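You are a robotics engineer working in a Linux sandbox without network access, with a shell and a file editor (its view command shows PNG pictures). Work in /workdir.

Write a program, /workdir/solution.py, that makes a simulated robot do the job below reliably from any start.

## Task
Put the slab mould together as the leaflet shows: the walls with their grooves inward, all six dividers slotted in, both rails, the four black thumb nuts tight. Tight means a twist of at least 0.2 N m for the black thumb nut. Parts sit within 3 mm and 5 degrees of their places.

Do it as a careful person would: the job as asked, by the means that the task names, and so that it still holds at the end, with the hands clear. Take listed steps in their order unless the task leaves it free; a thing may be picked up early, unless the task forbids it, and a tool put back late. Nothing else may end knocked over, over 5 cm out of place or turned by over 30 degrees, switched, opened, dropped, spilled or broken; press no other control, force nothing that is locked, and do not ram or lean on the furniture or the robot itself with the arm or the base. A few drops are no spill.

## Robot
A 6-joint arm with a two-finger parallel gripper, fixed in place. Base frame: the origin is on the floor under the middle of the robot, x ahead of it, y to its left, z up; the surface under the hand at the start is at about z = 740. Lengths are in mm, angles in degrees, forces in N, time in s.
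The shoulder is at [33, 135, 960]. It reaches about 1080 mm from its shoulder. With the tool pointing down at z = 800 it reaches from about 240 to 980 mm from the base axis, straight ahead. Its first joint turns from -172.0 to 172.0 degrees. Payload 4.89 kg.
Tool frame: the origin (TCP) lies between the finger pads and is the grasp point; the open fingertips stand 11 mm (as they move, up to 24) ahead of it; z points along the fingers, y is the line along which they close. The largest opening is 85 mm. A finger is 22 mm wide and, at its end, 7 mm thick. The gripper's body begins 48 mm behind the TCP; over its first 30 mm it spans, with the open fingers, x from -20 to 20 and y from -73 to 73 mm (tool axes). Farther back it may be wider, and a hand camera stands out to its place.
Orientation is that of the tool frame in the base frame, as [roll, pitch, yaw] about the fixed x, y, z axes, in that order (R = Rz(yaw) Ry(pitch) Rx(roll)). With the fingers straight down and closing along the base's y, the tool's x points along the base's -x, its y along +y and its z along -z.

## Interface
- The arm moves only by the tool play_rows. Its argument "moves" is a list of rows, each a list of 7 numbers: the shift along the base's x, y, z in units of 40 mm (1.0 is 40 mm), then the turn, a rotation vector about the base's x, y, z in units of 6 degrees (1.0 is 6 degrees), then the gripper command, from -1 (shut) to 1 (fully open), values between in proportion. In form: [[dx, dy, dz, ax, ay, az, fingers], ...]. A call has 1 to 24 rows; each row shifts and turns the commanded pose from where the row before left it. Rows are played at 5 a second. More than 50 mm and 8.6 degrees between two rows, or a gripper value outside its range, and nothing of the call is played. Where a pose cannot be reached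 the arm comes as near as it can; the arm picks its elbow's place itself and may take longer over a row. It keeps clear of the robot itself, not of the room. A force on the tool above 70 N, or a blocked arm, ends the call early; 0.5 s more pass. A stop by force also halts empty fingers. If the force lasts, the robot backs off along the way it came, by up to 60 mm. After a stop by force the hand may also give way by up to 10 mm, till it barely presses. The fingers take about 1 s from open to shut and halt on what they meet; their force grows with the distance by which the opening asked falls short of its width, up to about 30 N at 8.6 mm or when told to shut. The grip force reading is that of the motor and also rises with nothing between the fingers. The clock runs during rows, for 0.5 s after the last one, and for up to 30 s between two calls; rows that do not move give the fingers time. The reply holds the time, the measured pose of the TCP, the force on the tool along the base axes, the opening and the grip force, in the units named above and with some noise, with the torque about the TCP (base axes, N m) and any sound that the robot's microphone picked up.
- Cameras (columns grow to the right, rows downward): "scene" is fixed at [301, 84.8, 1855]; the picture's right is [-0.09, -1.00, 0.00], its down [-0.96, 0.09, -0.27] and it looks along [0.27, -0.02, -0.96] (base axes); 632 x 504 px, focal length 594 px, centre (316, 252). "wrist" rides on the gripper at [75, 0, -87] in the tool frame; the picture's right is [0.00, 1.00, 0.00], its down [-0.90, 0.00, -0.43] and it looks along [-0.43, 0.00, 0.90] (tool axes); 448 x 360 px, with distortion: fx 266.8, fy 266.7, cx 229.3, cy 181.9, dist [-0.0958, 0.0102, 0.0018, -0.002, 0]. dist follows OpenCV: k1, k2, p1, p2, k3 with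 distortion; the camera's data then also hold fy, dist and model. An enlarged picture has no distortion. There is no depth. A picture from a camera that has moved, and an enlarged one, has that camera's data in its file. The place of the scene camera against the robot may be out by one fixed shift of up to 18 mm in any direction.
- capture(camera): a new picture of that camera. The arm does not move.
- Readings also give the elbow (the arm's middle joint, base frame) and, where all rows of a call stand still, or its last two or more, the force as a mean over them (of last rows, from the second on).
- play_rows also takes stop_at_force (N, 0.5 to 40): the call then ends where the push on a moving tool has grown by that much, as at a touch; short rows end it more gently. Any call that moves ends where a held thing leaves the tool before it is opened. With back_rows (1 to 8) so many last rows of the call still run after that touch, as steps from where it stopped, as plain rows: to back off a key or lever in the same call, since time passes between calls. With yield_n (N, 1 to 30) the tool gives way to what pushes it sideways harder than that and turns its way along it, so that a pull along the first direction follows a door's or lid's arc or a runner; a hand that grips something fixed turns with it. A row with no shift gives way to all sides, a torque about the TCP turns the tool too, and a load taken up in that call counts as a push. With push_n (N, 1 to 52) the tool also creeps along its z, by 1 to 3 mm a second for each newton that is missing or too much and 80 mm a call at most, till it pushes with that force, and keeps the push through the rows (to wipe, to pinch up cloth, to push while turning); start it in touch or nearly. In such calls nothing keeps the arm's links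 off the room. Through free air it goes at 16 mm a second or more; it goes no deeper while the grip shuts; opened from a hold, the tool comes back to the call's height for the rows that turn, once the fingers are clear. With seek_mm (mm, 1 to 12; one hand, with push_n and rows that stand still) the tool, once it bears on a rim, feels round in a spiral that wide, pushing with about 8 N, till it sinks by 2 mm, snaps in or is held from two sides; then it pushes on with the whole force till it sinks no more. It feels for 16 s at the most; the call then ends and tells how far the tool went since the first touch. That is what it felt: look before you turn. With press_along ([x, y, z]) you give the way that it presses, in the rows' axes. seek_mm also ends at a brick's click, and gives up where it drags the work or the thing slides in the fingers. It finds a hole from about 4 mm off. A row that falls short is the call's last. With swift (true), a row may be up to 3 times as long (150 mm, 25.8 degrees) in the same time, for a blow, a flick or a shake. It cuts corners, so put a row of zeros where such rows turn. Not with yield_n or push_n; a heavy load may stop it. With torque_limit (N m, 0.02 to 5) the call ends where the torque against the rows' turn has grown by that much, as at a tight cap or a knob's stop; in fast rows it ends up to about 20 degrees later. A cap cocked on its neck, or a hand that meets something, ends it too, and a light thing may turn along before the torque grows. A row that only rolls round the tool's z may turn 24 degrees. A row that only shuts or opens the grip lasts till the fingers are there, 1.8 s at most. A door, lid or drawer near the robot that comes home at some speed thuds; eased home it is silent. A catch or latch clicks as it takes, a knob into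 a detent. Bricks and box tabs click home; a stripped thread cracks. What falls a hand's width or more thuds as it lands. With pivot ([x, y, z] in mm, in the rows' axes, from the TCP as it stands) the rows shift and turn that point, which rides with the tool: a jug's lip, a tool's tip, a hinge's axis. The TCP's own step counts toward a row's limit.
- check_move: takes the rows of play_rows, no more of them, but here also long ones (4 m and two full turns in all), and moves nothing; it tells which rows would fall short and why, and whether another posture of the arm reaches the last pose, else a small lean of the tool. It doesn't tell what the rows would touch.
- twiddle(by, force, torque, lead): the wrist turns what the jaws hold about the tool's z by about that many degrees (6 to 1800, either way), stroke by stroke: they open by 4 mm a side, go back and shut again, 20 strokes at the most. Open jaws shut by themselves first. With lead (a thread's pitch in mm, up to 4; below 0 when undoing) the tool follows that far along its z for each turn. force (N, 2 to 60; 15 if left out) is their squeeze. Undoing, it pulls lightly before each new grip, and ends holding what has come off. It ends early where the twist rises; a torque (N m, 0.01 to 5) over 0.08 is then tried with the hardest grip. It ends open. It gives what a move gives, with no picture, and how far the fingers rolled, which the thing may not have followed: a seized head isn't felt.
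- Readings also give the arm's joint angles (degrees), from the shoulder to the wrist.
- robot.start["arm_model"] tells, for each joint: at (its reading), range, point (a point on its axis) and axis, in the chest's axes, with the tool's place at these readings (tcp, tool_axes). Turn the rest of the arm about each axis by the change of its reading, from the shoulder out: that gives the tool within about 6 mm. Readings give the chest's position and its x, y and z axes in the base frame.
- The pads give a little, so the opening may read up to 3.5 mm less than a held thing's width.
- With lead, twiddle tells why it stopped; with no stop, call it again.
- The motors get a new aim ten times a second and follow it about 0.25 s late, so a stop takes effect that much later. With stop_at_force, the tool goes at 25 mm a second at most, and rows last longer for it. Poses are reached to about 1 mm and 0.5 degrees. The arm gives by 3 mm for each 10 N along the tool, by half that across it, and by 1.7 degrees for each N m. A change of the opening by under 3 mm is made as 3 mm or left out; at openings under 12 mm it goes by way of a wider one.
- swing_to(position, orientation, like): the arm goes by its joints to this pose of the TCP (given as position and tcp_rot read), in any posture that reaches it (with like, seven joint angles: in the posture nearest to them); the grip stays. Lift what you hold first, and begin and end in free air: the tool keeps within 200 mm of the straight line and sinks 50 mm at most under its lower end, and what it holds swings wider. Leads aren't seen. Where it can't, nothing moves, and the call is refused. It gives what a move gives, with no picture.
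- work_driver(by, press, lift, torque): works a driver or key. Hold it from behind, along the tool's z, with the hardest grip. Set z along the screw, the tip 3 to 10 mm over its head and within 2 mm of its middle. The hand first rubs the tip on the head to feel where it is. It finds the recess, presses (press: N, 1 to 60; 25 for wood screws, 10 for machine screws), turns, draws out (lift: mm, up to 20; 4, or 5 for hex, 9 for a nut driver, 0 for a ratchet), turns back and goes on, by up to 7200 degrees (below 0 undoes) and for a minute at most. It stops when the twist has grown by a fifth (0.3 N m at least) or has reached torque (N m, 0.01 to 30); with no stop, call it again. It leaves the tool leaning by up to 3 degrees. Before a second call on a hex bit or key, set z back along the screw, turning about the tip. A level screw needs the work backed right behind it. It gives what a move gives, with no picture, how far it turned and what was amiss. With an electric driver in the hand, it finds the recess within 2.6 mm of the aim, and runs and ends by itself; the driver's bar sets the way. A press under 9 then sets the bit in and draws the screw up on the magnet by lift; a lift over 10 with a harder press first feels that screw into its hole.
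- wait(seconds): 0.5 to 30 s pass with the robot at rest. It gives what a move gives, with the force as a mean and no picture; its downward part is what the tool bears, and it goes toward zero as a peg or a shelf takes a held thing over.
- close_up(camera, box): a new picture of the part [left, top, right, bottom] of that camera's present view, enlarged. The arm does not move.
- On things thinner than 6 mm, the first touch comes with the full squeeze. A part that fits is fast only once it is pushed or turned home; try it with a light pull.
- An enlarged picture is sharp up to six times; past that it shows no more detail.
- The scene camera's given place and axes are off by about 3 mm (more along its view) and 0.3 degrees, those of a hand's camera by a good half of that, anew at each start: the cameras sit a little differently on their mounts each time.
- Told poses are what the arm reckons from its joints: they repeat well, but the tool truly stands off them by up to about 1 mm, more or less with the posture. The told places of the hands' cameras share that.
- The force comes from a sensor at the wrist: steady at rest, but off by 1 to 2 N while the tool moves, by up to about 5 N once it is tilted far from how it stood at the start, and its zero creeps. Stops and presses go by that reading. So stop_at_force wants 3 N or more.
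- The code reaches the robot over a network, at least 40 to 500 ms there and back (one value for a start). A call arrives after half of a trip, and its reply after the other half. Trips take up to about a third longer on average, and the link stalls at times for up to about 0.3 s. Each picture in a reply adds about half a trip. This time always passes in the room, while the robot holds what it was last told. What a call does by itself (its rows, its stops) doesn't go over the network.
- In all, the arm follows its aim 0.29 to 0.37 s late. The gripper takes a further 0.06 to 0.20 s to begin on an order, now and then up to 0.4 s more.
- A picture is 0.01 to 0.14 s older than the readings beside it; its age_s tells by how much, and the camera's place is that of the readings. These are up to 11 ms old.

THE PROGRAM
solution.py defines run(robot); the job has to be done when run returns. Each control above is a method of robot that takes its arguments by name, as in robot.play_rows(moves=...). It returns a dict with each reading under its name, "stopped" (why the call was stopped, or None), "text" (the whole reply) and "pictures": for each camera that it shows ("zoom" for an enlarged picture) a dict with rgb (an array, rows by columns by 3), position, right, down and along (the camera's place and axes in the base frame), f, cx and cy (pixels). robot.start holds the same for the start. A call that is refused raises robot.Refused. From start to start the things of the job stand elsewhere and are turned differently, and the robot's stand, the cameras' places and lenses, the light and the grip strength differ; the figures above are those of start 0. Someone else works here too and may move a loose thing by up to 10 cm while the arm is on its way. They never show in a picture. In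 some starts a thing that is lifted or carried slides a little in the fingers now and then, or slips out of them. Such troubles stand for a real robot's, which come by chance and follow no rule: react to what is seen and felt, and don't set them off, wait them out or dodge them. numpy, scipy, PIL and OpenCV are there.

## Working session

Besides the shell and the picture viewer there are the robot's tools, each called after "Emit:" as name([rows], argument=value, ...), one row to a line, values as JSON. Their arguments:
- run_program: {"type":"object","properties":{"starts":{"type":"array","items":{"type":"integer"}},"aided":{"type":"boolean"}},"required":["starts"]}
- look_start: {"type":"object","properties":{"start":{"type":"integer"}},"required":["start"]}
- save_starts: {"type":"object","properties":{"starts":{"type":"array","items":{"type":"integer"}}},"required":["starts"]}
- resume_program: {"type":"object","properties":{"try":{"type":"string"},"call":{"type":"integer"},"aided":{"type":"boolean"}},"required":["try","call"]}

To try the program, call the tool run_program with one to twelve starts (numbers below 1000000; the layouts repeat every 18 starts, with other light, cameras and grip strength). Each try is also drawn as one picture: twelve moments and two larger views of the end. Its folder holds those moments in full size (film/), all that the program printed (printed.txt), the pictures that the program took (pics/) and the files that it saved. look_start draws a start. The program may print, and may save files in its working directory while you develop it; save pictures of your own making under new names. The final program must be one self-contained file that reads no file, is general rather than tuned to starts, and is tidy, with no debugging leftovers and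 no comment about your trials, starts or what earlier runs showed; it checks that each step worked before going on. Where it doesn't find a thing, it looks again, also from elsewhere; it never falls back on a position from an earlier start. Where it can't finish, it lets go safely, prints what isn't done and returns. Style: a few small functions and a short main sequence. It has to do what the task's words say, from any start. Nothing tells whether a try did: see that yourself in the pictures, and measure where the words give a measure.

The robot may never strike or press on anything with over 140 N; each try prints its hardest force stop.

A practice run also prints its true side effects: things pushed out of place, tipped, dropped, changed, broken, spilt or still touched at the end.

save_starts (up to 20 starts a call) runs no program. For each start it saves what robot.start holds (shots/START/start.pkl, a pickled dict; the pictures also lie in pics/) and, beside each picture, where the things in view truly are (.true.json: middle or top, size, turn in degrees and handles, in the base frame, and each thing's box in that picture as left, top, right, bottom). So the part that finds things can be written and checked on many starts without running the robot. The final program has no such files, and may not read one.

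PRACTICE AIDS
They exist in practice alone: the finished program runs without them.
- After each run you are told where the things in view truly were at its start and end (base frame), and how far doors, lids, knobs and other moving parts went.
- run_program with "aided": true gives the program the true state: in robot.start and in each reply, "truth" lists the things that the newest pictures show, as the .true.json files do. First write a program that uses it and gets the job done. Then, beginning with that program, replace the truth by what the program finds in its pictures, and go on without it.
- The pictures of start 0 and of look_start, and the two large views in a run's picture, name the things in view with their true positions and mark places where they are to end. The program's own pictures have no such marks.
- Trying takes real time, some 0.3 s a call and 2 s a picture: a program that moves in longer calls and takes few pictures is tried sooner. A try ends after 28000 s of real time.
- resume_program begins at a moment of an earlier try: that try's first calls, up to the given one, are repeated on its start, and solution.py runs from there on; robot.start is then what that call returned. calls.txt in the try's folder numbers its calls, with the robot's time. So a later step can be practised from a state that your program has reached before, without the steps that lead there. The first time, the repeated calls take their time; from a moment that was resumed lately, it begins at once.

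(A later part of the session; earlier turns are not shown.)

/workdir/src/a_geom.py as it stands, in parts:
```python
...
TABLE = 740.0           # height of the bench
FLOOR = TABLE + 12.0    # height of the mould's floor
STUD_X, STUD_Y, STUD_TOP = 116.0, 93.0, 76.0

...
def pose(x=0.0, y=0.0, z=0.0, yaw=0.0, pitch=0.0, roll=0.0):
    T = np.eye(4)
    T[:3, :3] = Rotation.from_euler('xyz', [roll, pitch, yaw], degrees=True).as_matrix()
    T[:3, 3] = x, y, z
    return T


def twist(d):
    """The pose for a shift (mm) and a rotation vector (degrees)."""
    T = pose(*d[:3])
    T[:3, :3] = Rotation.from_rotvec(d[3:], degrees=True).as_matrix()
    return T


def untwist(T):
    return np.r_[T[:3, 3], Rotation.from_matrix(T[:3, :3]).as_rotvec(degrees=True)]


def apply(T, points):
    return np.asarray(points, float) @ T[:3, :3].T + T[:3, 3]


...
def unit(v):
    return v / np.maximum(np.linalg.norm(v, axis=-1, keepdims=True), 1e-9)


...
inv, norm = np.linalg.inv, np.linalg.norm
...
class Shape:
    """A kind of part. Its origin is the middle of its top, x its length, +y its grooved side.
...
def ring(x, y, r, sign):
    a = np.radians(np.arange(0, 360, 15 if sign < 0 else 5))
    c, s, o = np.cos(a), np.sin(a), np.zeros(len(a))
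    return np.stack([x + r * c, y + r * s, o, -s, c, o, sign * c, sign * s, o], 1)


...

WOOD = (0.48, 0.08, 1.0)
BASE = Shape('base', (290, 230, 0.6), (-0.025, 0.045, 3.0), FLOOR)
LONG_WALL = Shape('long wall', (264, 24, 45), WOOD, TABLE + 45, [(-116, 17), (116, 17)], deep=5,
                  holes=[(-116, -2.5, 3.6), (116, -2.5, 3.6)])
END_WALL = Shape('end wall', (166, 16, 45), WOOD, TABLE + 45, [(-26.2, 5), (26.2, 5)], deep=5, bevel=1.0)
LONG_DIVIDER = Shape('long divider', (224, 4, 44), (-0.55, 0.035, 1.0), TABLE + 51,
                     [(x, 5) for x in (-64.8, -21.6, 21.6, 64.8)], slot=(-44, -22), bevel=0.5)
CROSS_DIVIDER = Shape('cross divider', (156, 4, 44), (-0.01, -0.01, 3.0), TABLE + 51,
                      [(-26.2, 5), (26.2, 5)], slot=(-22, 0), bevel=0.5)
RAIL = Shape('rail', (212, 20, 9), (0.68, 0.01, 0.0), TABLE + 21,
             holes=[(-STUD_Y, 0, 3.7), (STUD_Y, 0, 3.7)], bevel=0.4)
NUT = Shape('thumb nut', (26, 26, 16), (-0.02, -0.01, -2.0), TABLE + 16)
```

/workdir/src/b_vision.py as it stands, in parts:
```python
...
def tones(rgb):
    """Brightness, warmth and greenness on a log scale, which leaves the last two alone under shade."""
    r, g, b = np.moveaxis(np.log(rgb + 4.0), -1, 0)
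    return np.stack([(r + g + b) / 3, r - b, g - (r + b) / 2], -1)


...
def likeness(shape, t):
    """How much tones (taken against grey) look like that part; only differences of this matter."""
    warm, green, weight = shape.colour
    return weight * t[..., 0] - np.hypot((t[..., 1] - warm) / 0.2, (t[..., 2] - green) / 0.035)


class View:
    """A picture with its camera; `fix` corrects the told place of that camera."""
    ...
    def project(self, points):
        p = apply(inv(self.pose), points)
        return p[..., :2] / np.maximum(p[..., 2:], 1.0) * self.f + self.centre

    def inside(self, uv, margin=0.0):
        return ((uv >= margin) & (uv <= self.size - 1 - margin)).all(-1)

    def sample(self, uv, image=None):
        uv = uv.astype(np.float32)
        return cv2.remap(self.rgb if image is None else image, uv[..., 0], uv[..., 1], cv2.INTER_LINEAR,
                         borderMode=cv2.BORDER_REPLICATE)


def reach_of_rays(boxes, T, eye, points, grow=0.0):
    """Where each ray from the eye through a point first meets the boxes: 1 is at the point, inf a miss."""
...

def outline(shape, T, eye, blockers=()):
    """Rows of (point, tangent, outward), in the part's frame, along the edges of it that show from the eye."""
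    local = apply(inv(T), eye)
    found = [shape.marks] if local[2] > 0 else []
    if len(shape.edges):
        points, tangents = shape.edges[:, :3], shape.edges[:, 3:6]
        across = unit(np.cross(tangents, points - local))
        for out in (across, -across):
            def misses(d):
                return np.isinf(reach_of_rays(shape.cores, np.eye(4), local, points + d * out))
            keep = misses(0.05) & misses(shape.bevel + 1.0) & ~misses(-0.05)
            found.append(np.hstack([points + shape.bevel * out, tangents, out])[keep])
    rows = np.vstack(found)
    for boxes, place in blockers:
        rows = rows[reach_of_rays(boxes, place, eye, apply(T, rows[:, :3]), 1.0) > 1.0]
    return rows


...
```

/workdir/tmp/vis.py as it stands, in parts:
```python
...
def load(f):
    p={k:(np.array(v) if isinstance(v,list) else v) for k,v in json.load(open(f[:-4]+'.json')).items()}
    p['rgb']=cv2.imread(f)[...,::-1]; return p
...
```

View /workdir/tmp/a.png

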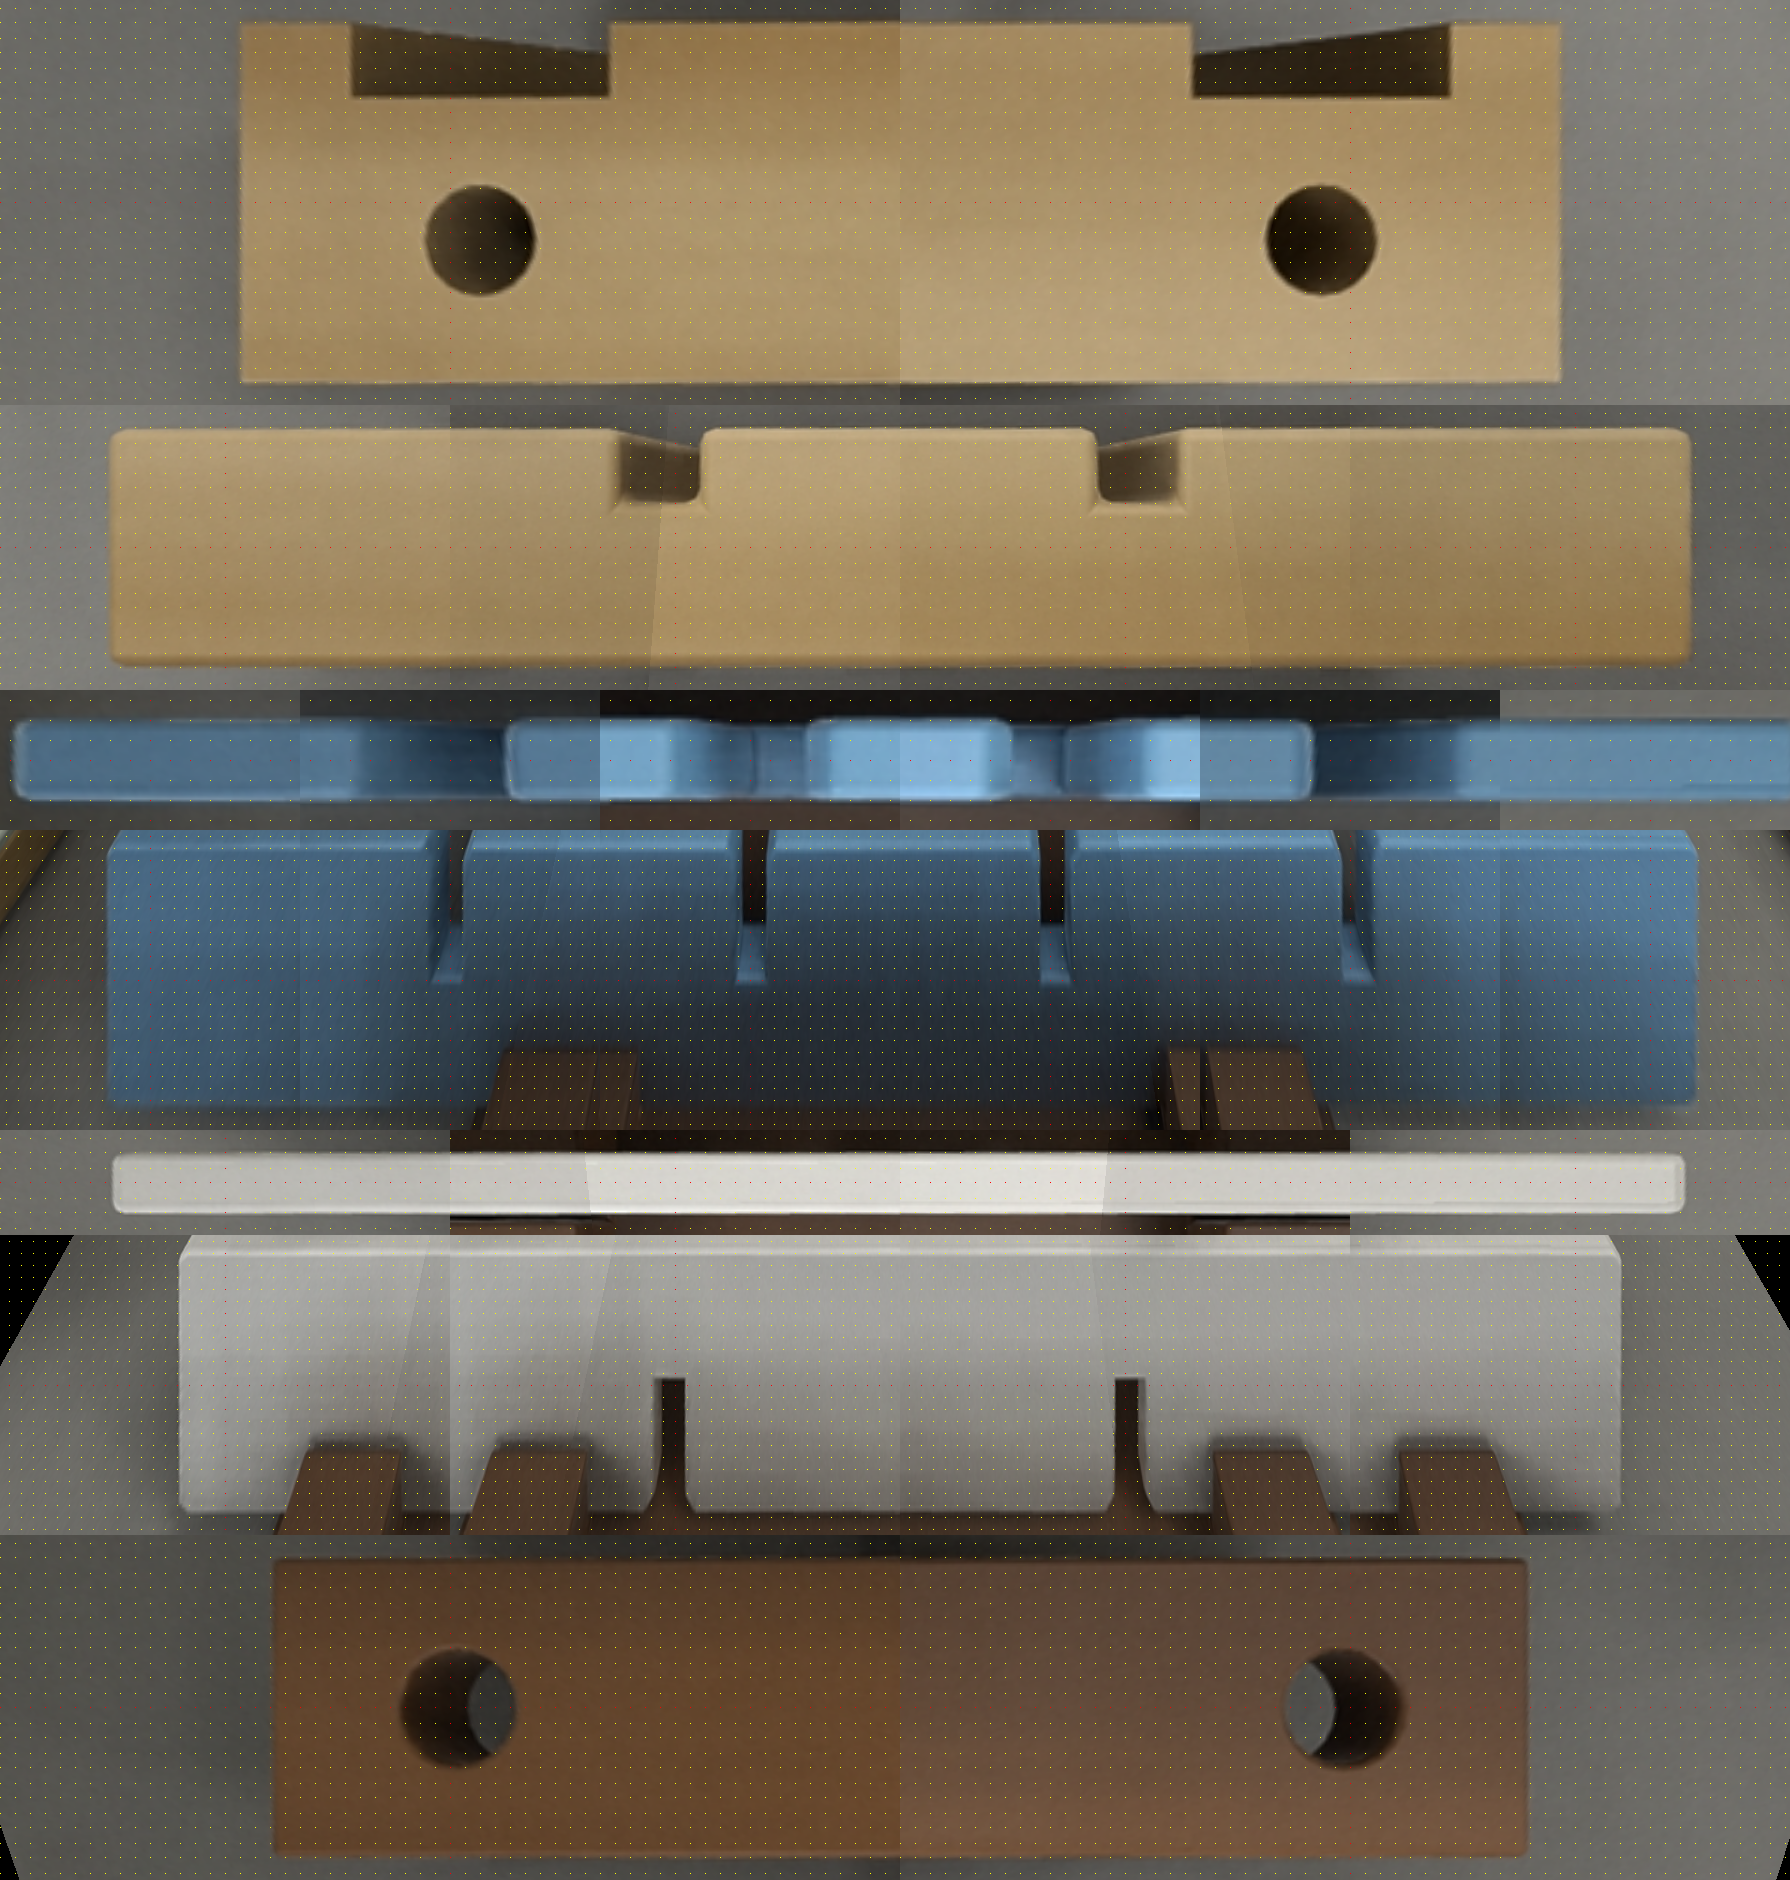

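```bash
cd /workdir
python3 - <<'E'
import re
s=open('src/a_geom.py').read()
s=s.replace("FLOOR = TABLE + 12.0 ","FLOOR = TABLE + 19.5 ").replace("116.0, 93.0, 76.0","116.0, 93.5, 68.5")
i=s.index("WOOD = ")
s=s[:i]+'''WOOD = (0.48, 0.08, 1.0)
BASE = Shape('base', (290, 230, 0.6), (-0.025, 0.045, 3.0), FLOOR)
LONG_WALL = Shape('long wall', (264, 24, 45), WOOD, TABLE + 45, [(-STUD_X, 17.2), (STUD_X, 17.2)], deep=5,
                  holes=[(-STUD_X, -2.5, 3.65), (STUD_X, -2.5, 3.65)])
END_WALL = Shape('end wall', (166, 16, 45), WOOD, TABLE + 45, [(-27, 5.2), (27, 5.2)], deep=5, bevel=1.0)
LONG_DIVIDER = Shape('long divider', (223.4, 4, 44), (-0.55, 0.035, 1.0), TABLE + 51,
                     [(x, 6.5) for x in (-66, -22, 22, 66)], slot=(-44, -23), bevel=0.5)
CROSS_DIVIDER = Shape('cross divider', (155.6, 4, 44), (-0.01, -0.01, 3.0), TABLE + 51,
                      [(-27, 5), (27, 5)], slot=(-21, 0), bevel=0.5)
RAIL = Shape('rail', (212, 20, 9), (0.68, 0.01, 0.0), TABLE + 21,
             holes=[(-STUD_Y, 0, 3.85), (STUD_Y, 0, 3.85)], bevel=0.4)
NUT = Shape('thumb nut', (25, 25, 16), (-0.02, -0.01, -2.0), TABLE + 16)
'''
open('src/a_geom.py','w').write(s)

s=open('src/b_vision.py').read()
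i=s.index("def outline(")
s=s[:i]+'''def outline(shape, eye):
    """Rows of (point, tangent, outward) along the edges of a part that show from the eye, all in its frame."""
    if shape is NUT:
        rim = ring(0, 0, shape.size[0] / 2, 1)
        rim[((eye - rim[:, :3]) * rim[:, 6:]).sum(1) > 0, 2] = -shape.size[2]
        return rim
    points, tangents = shape.edges[:, :3], shape.edges[:, 3:6]
    across = unit(np.cross(tangents, points - eye))
    found = [shape.marks] if eye[2] > 0 else []
    for out in (across, -across):
        clear = [np.isinf(reach_of_rays(shape.cores, np.eye(4), eye, points + d * out))
                 for d in (0.05, shape.bevel + 1.0, -0.05)]
        found.append(np.hstack([points + shape.bevel * out, tangents, out])[clear[0] & clear[1] & ~clear[2]])
    return np.vstack(found)


def showing(pieces, T, eye, blockers):
    """For each (shape, place) of a group at T: the shape and its unhidden outline in the group's frame."""
    for shape, place in pieces:
        rows = outline(shape, apply(inv(T @ place), eye))
        rows = np.hstack([apply(place, rows[:, :3]), rows[:, 3:6] @ place[:3, :3].T, rows[:, 6:] @ place[:3, :3].T])
        others = [(s.boxes, T @ p) for s, p in pieces if p is not place and s is not BASE]
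        for boxes, where in list(blockers) + others:
            rows = rows[reach_of_rays(boxes, where, eye, apply(T, rows[:, :3]), 1.0) > 1.0]
        yield shape, rows


def alone(shape):
    return [(shape, np.eye(4))]


class Traces:
    """Colour profiles across the expected outline of a part in one view, and how edge-like each spot is."""

    def __init__(self, shape, rows, T, view, span):
        self.view, self.points = view, rows[:, :3]
        self.uv = view.project(apply(T, self.points))
        along, out = (view.project(apply(T, self.points + 0.1 * rows[:, k:k + 3])) - self.uv for k in (3, 6))
        along = unit(along)
        self.normal = unit(out - along * (out * along).sum(1, keepdims=True))
        self.mm = apply(inv(view.pose) @ T, self.points)[:, 2] / view.f
        self.half = int(np.clip(span / np.median(self.mm), 3, 200)) + 6
        grid = self.uv[:, None] + np.arange(-self.half, self.half + 1)[:, None] * self.normal[:, None]
        self.rgb = np.mean([view.sample(grid + k * along[:, None]) for k in (-2, -1, 0, 1, 2)], 0)
        like = likeness(shape, tones(self.rgb) - view.grey).astype(np.float32)
        step = cv2.filter2D(like, -1, np.float32([[1, 2, 1, 0, -1, -2, -1]]) / 4, borderType=cv2.BORDER_REPLICATE)
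        self.step = np.maximum(step, 0) * view.inside(grid, 2)

    def offsets(self, T):
        """How far (px) the outline would lie outward of the traces' middles with the part at T."""
        return ((self.view.project(apply(T, self.points)) - self.uv) * self.normal).sum(1)

    def slopes(self, T):
        return (np.stack([self.offsets(T @ nudge) for nudge in NUDGES], 1) - self.offsets(T)[:, None]) / 0.05

    def pick(self, T, span):
        """The best edge within span (mm) of the outline at T: its offset (px) and its weight."""
        k, rows = np.arange(2 * self.half + 1), np.arange(len(self.uv))[:, None]
        away = (k - self.half - self.offsets(T)[:, None]) / np.maximum(span / self.mm, 1.5)[:, None]
        peaks = self.step >= cv2.dilate(self.step, np.ones((1, 3)))
        merit = np.minimum(self.step, 2.0) * peaks * np.exp(-0.5 * away ** 2) * (abs(away) < 2)
        best = 5 + merit[:, 5:-5].argmax(1)[:, None]
        near = self.rgb[rows, best + np.arange(-4, 5)]
        contrast = unit(near[:, 1:3].mean(1) - near[:, -3:-1].mean(1))
        fall = np.maximum(-np.diff((near * contrast[:, None]).sum(-1)), 0) * [0.3, 0.8, 1, 1, 1, 1, 0.8, 0.3]
        fine = (fall ** 2 * np.arange(-3.5, 4)).sum(1) / ((fall ** 2).sum(1) + 1e-6)
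        strength = self.step[rows, best][:, 0] * (merit[rows, best][:, 0] > 0)
        return best[:, 0] - self.half + fine, np.clip((strength - 0.25) / 0.5, 0, 1)


NUDGES = [twist(0.05 * d) for d in np.eye(6)]


def traces_of(pieces, T, views, blockers, span):
    """The views are all taken from one place."""
    traces = []
    for shape, rows in showing(pieces, T, views[0].pose[:3, 3], blockers) if views else ():
        for view in views:
            seen = rows[view.inside(view.project(apply(T, rows[:, :3])), 4)]
            if len(seen):
                traces.append(Traces(shape, seen, T, view, span))
    return traces


def search(pieces, T, views, blockers, ranges):
    """The pose near T, within ranges (three of its six freedoms), whose outline lies best on edges."""
    ranges = np.array(ranges, float)
    lever = np.radians(ranges[3:].max()) * pieces[0][0].size[0] / 2
    traces = traces_of(pieces, T, views, blockers, ranges[:3].max() + lever)
    steps = np.array(list(itertools.product(*[np.linspace(-r, r, 15) if r else [0.0] for r in ranges])))
    score = -0.01 * norm(steps / np.maximum(ranges, 1e-9), axis=1) * (1 + sum(len(t.points) for t in traces))
    for t in traces:
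        blur = max(0.7, ranges[:3].max() / 14 / np.median(t.mm))
        wide = cv2.dilate(np.minimum(t.step, 1.5), np.ones((1, 2 * int(blur) + 1)))
        wide = cv2.GaussianBlur(wide, (2 * int(2 * blur) + 1, 1), blur)
        at = np.clip(np.rint(steps @ t.slopes(T).T).astype(int) + t.half, 0, 2 * t.half)
        score = score + wide[np.arange(len(wide)), at].sum(1)
    return T @ twist(steps[score.argmax()])


def fit(pieces, T, views, blockers, sigma, prior=None):
    """Settles T on the edges, held to the prior by sigma. Gives the pose and the share of edge found."""
    prior, sigma, share = T if prior is None else prior, np.array(sigma, float), 0.0
    for spans in ((1.5, 1.0, 0.6), (0.5, 0.35, 0.25)):
        traces = traces_of(pieces, T, views, blockers, 2 * spans[0])
        for span in spans if traces else ():
            H = np.diag(1 / sigma ** 2)
            g = -H @ untwist(inv(prior) @ T)
            hits = []
            for t in traces:
                at, weight = t.pick(T, span)
                miss, J = at - t.offsets(T), t.slopes(T)
                scale = np.maximum(span / t.mm, 0.6)
                w = weight / (1 + (miss / scale) ** 2) ** 2 / np.maximum(0.25 / t.mm, 1.0) ** 2
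                H, g = H + J.T @ (J * w[:, None]), g + J.T @ (w * miss)
                hits.append((weight > 0.3) & (abs(miss) < np.maximum(0.4 / t.mm, 1.0)))
            T, share = T @ twist(np.linalg.solve(H, g)), np.concatenate(hits).mean()
    return T, share
'''
open('src/b_vision.py','w').write(s)
E
cat > src/dbg_draw.py <<'E'


def overlay(pieces,T,view,blockers=(),sc=1,span=0.4):
    im=cv2.resize(np.clip(view.rgb,0,255).astype(np.uint8)[...,::-1],None,fx=sc,fy=sc,interpolation=cv2.INTER_CUBIC)
    for t in traces_of(pieces,T,[view],blockers,1.0):
        at,w=t.pick(T,span)
        for uv,a,ww,mm in zip(t.uv,at,w,t.mm):
            ok=ww>0.3 and abs(a)<max(0.4/mm,1)
            p=(uv+0.5)*sc-0.5
            cv2.circle(im,(int(p[0]*16),int(p[1]*16)),12,(0,200,0) if ok else (0,0,255),-1,cv2.LINE_AA,4)
    return im
def montage(ims,cols):
    H=max(i.shape[0] for i in ims);W=max(i.shape[1] for i in ims)
    o=np.zeros(((len(ims)+cols-1)//cols*H,cols*W,3),np.uint8)
    for k,i in enumerate(ims): o[k//cols*H:k//cols*H+i.shape[0],k%cols*W:k%cols*W+i.shape[1]]=i
    return o
E
cat > src/c_arm.py <<'E'


# ---------------------------------------------------------------- arm and hand camera

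def downward(x, y, z, yaw):
    """The tool pointing down, with its x (the camera's side) toward yaw."""
    return pose(x, y, z, yaw, 0, 180)


def raised(T, dz):
    return pose(z=dz) @ T


def tip_of(opening):
    """How far the fingertips stand ahead of the TCP."""
    return 24.3 - 57.0 * (1 - np.sqrt(1 - ((opening / 2 - 5) / 57.0) ** 2))


def finger_boxes(opening):
    y, z = opening / 2, tip_of(opening)
    finger = np.array([[(-11, y, z - 40), (11, y + 14, z)], [(-20, y - 2, -75), (20, 73, z - 36)]])
    mirror = np.sort(finger * [1, -1, 1], axis=1)
    return np.vstack([finger, mirror, [[(-20, -40, -75), (20, 40, -48)]]])


class Arm:
    def __init__(self, robot):
        self.robot, self.opening = robot, 85.0
        self.read(robot.start)
        self.lens = robot.start['pictures']['wrist']
        view = View(self.lens)
        self.grey, self.mount, self.fix = view.grey, inv(self.pose) @ view.told, np.eye(4)
        self.foot = np.add(robot.start['arm_model']['point'][0], robot.start['chest position'])

    def read(self, reply):
        self.state, self.pose = reply, pose(*reply['position'], *reply['tcp_rot'][::-1])
        return not reply['stopped']

    def joints(self, T):
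        """For the tool at T: the first and last joint's angle, the wrist's middle and the forearm's end."""
        wrist = apply(T, (0, 0, -242))
        x, y = (wrist - self.foot)[:2]
        first = np.arctan2(y, x) - np.arcsin(min(127.0 / np.hypot(x, y), 1.0))
        side = np.array([-np.sin(first), np.cos(first), 0.0])
        out = unit(np.cross(T[:3, 2], side))
        last = np.arctan2(out @ T[:3, 1], -out @ T[:3, 0])
        return np.degrees(first), np.degrees(last), wrist, wrist - 100 * out - 127 * side

    def reaches(self, T):
        _, last, _, forearm = self.joints(T)
        return abs(last) < 168 and 130 < norm(forearm - self.foot) < 809

    def row(self, start, end):
        turn = Rotation.from_matrix(end[:3, :3] @ start[:3, :3].T).as_rotvec(degrees=True)
        return np.r_[(end[:3, 3] - start[:3, 3]) / 40, turn / 6, self.opening / 42.5 - 1]

    def rows(self, poses, step=35.0, turn=8.0):
        rows = []
        for start, end in zip([self.pose] + poses, poses):
            whole = self.row(start, end)
            n = int(np.ceil(max(norm(whole[:3]) * 40 / step, norm(whole[3:6]) * 6 / turn, 0.5)))
            rows += [np.r_[whole[:6] / n, whole[6]].tolist()] * n
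        return rows

    def still(self, count):
        return [self.row(np.eye(4), np.eye(4)).tolist()] * count

    def play(self, rows, **options):
        """Plays the rows; says whether all of them ran."""
        return all(self.read(self.robot.play_rows(moves=rows[k:k + 24], **options)) for k in range(0, len(rows), 24))

    def move(self, *poses, step=35.0, rest=2, **options):
        return self.play(self.rows(list(poses), step) + self.still(rest), **options)

    def between(self, start, end):
        """Poses from start to end that turn the hand the way round that its last joint allows."""
        spins = [first + 180 - last for first, last, *_ in map(self.joints, (start, end))]
        tilts = [untwist(T @ inv(downward(0, 0, 0, spin)))[3:] for T, spin in zip((start, end), spins)]
        count, poses = int(abs(spins[1] - spins[0]) // 45) + 1, []
        for k in np.arange(1, count + 1) / count:
            place, tilt, spin = (a + k * (b - a) for a, b in ((start[:3, 3], end[:3, 3]), tilts, spins))
            poses.append(twist(np.r_[place, tilt]) @ downward(0, 0, 0, spin))
        return poses

    def settle(self, goal):
        """Comes to the goal finely. Tiny steps aren't followed, so each try comes in from a little way off."""
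        for _ in range(5):
            aside = raised(goal @ pose(yaw=1.6), 3.0)
            there = self.rows([aside, goal])
            self.play(there[:-1] + self.still(1) + there[-1:] + self.still(3))
            self.picture([200, 160, 250, 200])
            miss = untwist(inv(goal) @ self.pose)
            if norm(miss[:2]) < 0.16 and abs(miss[5]) < 0.05 and norm(miss[3:5]) < 0.12:
                break
        return miss

    def grip(self, opening):
        self.opening = opening
        self.play(self.still(6))
        return self.state['grip_width']

    @property
    def camera(self):
        return self.pose @ self.mount @ self.fix

    def pixels(self, points):
        """Where points lie in the hand camera's own, distorted picture."""
        p = apply(inv(self.camera), points)
        xy = np.clip(p[:, :2] / np.maximum(p[:, 2:], 1.0), -1.5, 1.5)
        k1, k2 = self.lens.get('dist', (0, 0))[:2]
        r = (xy ** 2).sum(1, keepdims=True)
        return xy * (1 + k1 * r + k2 * r * r) * self.lens['f'] + [self.lens['cx'], self.lens['cy']]

    def picture(self, box=None):
        box = [0, 0, *self.lens['rgb'].shape[1::-1]] if box is None else [int(v) for v in box]
        view = View(self.robot.close_up(camera='wrist', box=box)['pictures']['zoom'], self.grey, self.fix)
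        self.pose = view.told @ inv(self.mount)
        return view

    def look(self, pieces, T, blockers, zoom=2.5, margin=12):
        """Enlarged pictures that between them cover what shows of a group of parts at T."""
        points = np.vstack([rows[:, :3] for _, rows in showing(pieces, T, self.camera[:3, 3], blockers)])
        size = np.array(self.lens['rgb'].shape[1::-1])
        uv, tile, views = self.pixels(apply(T, points)), size / zoom, []
        uv = uv[((uv > 2) & (uv < size - 2)).all(1)]
        if not len(uv):
            return views
        low, high = np.maximum(uv.min(0) - margin, 0), np.minimum(uv.max(0) + margin, size)
        counts = np.ceil((high - low) / tile).astype(int)
        for cell in itertools.product(*map(range, counts)):
            middle = low + (np.array(cell) + 0.5) * (high - low) / counts
            corner = np.clip(middle - tile / 2, 0, size - tile)
            if (abs(uv - middle) < (high - low) / counts / 2).all(1).sum() >= 8:
                views.append(self.picture(np.r_[corner, corner + tile]))
        return views

    def fingers(self):
        return [(finger_boxes(self.state['grip_width']), self.pose)]
E
cat > tmp/t2.py <<'E'
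import pickle,types
for f in ('a_geom','b_vision','c_arm'): exec(open(f'src/{f}.py').read())
np.set_printoptions(precision=1,suppress=True,linewidth=200)
for s in (0,1,4,17):
    r=types.SimpleNamespace(start=pickle.load(open(f'shots/{s}/start.pkl','rb')))
    a=Arm(r); print(a.joints(a.pose),r.start['joint angles'],r.start['arm_model']['point'][3:])
for p,rot,j in [([449.0, -299.8, 950.3],[-179.8, 50.3, -144.8],[-76.4, 6.3, 0.0, 120.9, 103.7, 44.2, -121.6]),([498.2, 250.1, 999.5],[-179.5, 49.9, 150.4],[33.3, 7.0, 0.0, 127.2, 162.1, 133.2, 51.9])]:
    print(a.joints(pose(*p,*rot[::-1]))[:2],j)
m=r.start['arm_model']; P=np.array(m['point']);A=np.array(m['axis'])
print('side',(P[6]-P[0])@A[1],'elbow',np.linalg.norm(np.cross(P[3]-P[1],A[1])),np.linalg.norm(np.cross(P[4]-P[3],A[1])),'lat',[(P[k]-P[0])@A[1] for k in range(7)], np.linalg.norm(P[5]-P[6]))
E
python3 tmp/t2.py
```

```text
(np.float64(12.106228128232166), np.float64(12.006210372336017), array([ 440.6,  211.5, 1321.4]), array([ 369.4,   66.4, 1321.2])) [11.2, -9.9, 0.0, 108.3, 98.5, 90.0, 11.1] [[-13.2, -7.3, 418.6], [367.3, 67.7, 361.2], [342.7, 192.3, 361.2], [440.9, 211.6, 261.3]]
(np.float64(-10.8513432381829), np.float64(-10.851343238182906), array([ 643.1,   17.5, 1287.9]), array([ 521. ,  -88.4, 1287.9])) [-11.6, 11.7, 0.0, 91.3, 103.0, 90.0, -11.6] [[145.6, -10.4, 416.2], [519.8, -87.1, 328.1], [545.3, 37.3, 328.1], [643.2, 17.2, 228.1]]
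(np.float64(-89.55330450239455), np.float64(-89.55330450239457), array([ 190.4, -435.4, 1282.4]), array([  62.6, -336.4, 1282.4])) [-90.5, -6.0, 0.0, 110.8, 104.8, 90.0, -90.4] [[67.4, 44.6, 422.6], [64.3, -334.4, 322.6], [191.3, -335.4, 322.6], [190.5, -435.4, 222.6]]
(np.float64(-83.51898844357675), np.float64(-83.41898844357674), array([ 233.1, -399.5, 1339. ]), array([  95.6, -314.5, 1339. ])) [-84.5, -10.3, 0.0, 106.0, 95.7, 90.0, -84.4] [[59.7, 76.1, 418.2], [97.0, -312.1, 379.1], [223.5, -300.0, 379.1], [233.1, -399.4, 279.1]]
(np.float64(-75.47847547573477), np.float64(-120.39922598796201)) [-76.4, 6.3, 0.0, 120.9, 103.7, 44.2, -121.6]
(np.float64(34.26904448734157), np.float64(53.08580615958674)) [33.3, 7.0, 0.0, 127.2, 162.1, 133.2, 51.9]
side 134.08115999999998 elbow 425.0077473109973 391.9390428985719 lat [np.float64(0.0), np.float64(138.03119999999998), np.float64(138.03119999999998), np.float64(6.984150000000001), np.float64(6.961829999999999), np.float64(134.03789999999998), np.float64(134.08115999999998)] 141.3241663693793
```

```bash
cd /workdir; ls; ls src runs tmp; cat src/a_geom.py
```

```text
pics
runs
shots
solution.py
src
start0
tmp
runs:
002_start1
003_start4
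004_start4
006_start4
007_start12
008_start16
008_start29
008_start3
008_start35
009_start4

src:
a_geom.py
b_vision.py
c_arm.py
dbg_draw.py

tmp:
a.png
b.png
ba.py
ba2.py
ba3.py
ba4.py
col.py
ex_lib.py
fix4.pkl
lst.py
m0.png
m1.png
m2.png
metro.py
mm.py
mont.py
o1.py
o2.py
t1.py
t2.py
vis.py
import itertools

import cv2
import numpy as np
from scipy.spatial.transform import Rotation

TABLE = 740.0           # height of the bench
FLOOR = TABLE + 19.5    # height of the mould's floor
STUD_X, STUD_Y, STUD_TOP = 116.0, 93.5, 68.5


# ---------------------------------------------------------------- poses

def pose(x=0.0, y=0.0, z=0.0, yaw=0.0, pitch=0.0, roll=0.0):
    T = np.eye(4)
    T[:3, :3] = Rotation.from_euler('xyz', [roll, pitch, yaw], degrees=True).as_matrix()
    T[:3, 3] = x, y, z
    return T


def twist(d):
    """The pose for a shift (mm) and a rotation vector (degrees)."""
    T = pose(*d[:3])
    T[:3, :3] = Rotation.from_rotvec(d[3:], degrees=True).as_matrix()
    return T


def untwist(T):
    return np.r_[T[:3, 3], Rotation.from_matrix(T[:3, :3]).as_rotvec(degrees=True)]


def apply(T, points):
    return np.asarray(points, float) @ T[:3, :3].T + T[:3, 3]


def yaw_of(T):
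    return np.degrees(np.arctan2(T[1, 0], T[0, 0]))


def unit(v):
    return v / np.maximum(np.linalg.norm(v, axis=-1, keepdims=True), 1e-9)


def wrap(angle):
    return (angle + 180.0) % 360.0 - 180.0


inv, norm = np.linalg.inv, np.linalg.norm


# ---------------------------------------------------------------- the parts

class Shape:
    """A kind of part. Its origin is the middle of its top, x its length, +y its grooved side.

    cuts are (x, width) of grooves `deep` into the +y side, or of slots from height slot[0] to slot[1].
    colour is (warmth, greenness, weight of brightness); rest is the height of its top as laid out.
    """

    def __init__(self, name, size, colour, rest, cuts=(), deep=0.0, slot=None, holes=(), bevel=0.0):
        self.name, self.size, self.colour, self.rest = name, np.array(size, float), colour, rest
        self.cuts, self.deep, self.bevel = cuts, deep, bevel
        a, b, h = size[0] / 2, size[1] / 2, size[2]
        ends = [-a] + [x + s * w / 2 for x, w in cuts for s in (-1, 1)] + [a]
        boxes = [[(x0, -b, -h), (x1, b, 0)] for x0, x1 in zip(ends[::2], ends[1::2])]
        if cuts:
            low, high = slot or (-h, 0)
            boxes.append([(-a, -b, low), (a, b - deep, high)])
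        self.boxes = np.array(boxes, float)
        self.cores = self.boxes + np.array([[bevel] * 3, [-bevel] * 3])
        self.edges = np.vstack([box_edges(*core) for core in self.cores])
        marks = [ring(x, y, r, -1) for x, y, r in holes]
        if deep or (slot and slot[1] < 0):
            for x, w in cuts:
                for s in (-1, 1):
                    marks.append(line((x + s * w / 2, b - (deep or 2 * b) + 1, 0), (x + s * w / 2, b - 1, 0),
                                      (-s, 0, 0), 0.5))
        self.marks = np.vstack(marks) if marks else np.zeros((0, 9))


def line(p, q, outward=(0, 0, 0), step=2.0):
    """Rows of (point, tangent, outward direction) along a line."""
    p, q = np.array(p, float), np.array(q, float)
    n = int(np.clip(norm(q - p) / step, 5, 70))
    points = p + (np.arange(n)[:, None] + 1) / (n + 1) * (q - p)
    return np.hstack([points, np.tile(np.r_[unit(q - p), outward], (n, 1))])


def ring(x, y, r, sign):
    a = np.radians(np.arange(0, 360, 15 if sign < 0 else 5))
    c, s, o = np.cos(a), np.sin(a), np.zeros(len(a))
    return np.stack([x + r * c, y + r * s, o, -s, c, o, sign * c, sign * s, o], 1)


def box_edges(low, high):
    corners = list(itertools.product(*zip(low, high)))
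    return np.vstack([line(p, q, step=2.0 if p[0] != q[0] or p[2] != q[2] else 0.7)
                      for p, q in itertools.combinations(corners, 2) if np.sum(np.not_equal(p, q)) == 1])


WOOD = (0.48, 0.08, 1.0)
BASE = Shape('base', (290, 230, 0.6), (-0.025, 0.045, 3.0), FLOOR)
LONG_WALL = Shape('long wall', (264, 24, 45), WOOD, TABLE + 45, [(-STUD_X, 17.2), (STUD_X, 17.2)], deep=5,
                  holes=[(-STUD_X, -2.5, 3.65), (STUD_X, -2.5, 3.65)])
END_WALL = Shape('end wall', (166, 16, 45), WOOD, TABLE + 45, [(-27, 5.2), (27, 5.2)], deep=5, bevel=1.0)
LONG_DIVIDER = Shape('long divider', (223.4, 4, 44), (-0.55, 0.035, 1.0), TABLE + 51,
                     [(x, 6.5) for x in (-66, -22, 22, 66)], slot=(-44, -23), bevel=0.5)
CROSS_DIVIDER = Shape('cross divider', (155.6, 4, 44), (-0.01, -0.01, 3.0), TABLE + 51,
                      [(-27, 5), (27, 5)], slot=(-21, 0), bevel=0.5)
RAIL = Shape('rail', (212, 20, 9), (0.68, 0.01, 0.0), TABLE + 21,
             holes=[(-STUD_Y, 0, 3.85), (STUD_Y, 0, 3.85)], bevel=0.4)
NUT = Shape('thumb nut', (25, 25, 16), (-0.02, -0.01, -2.0), TABLE + 16)
```

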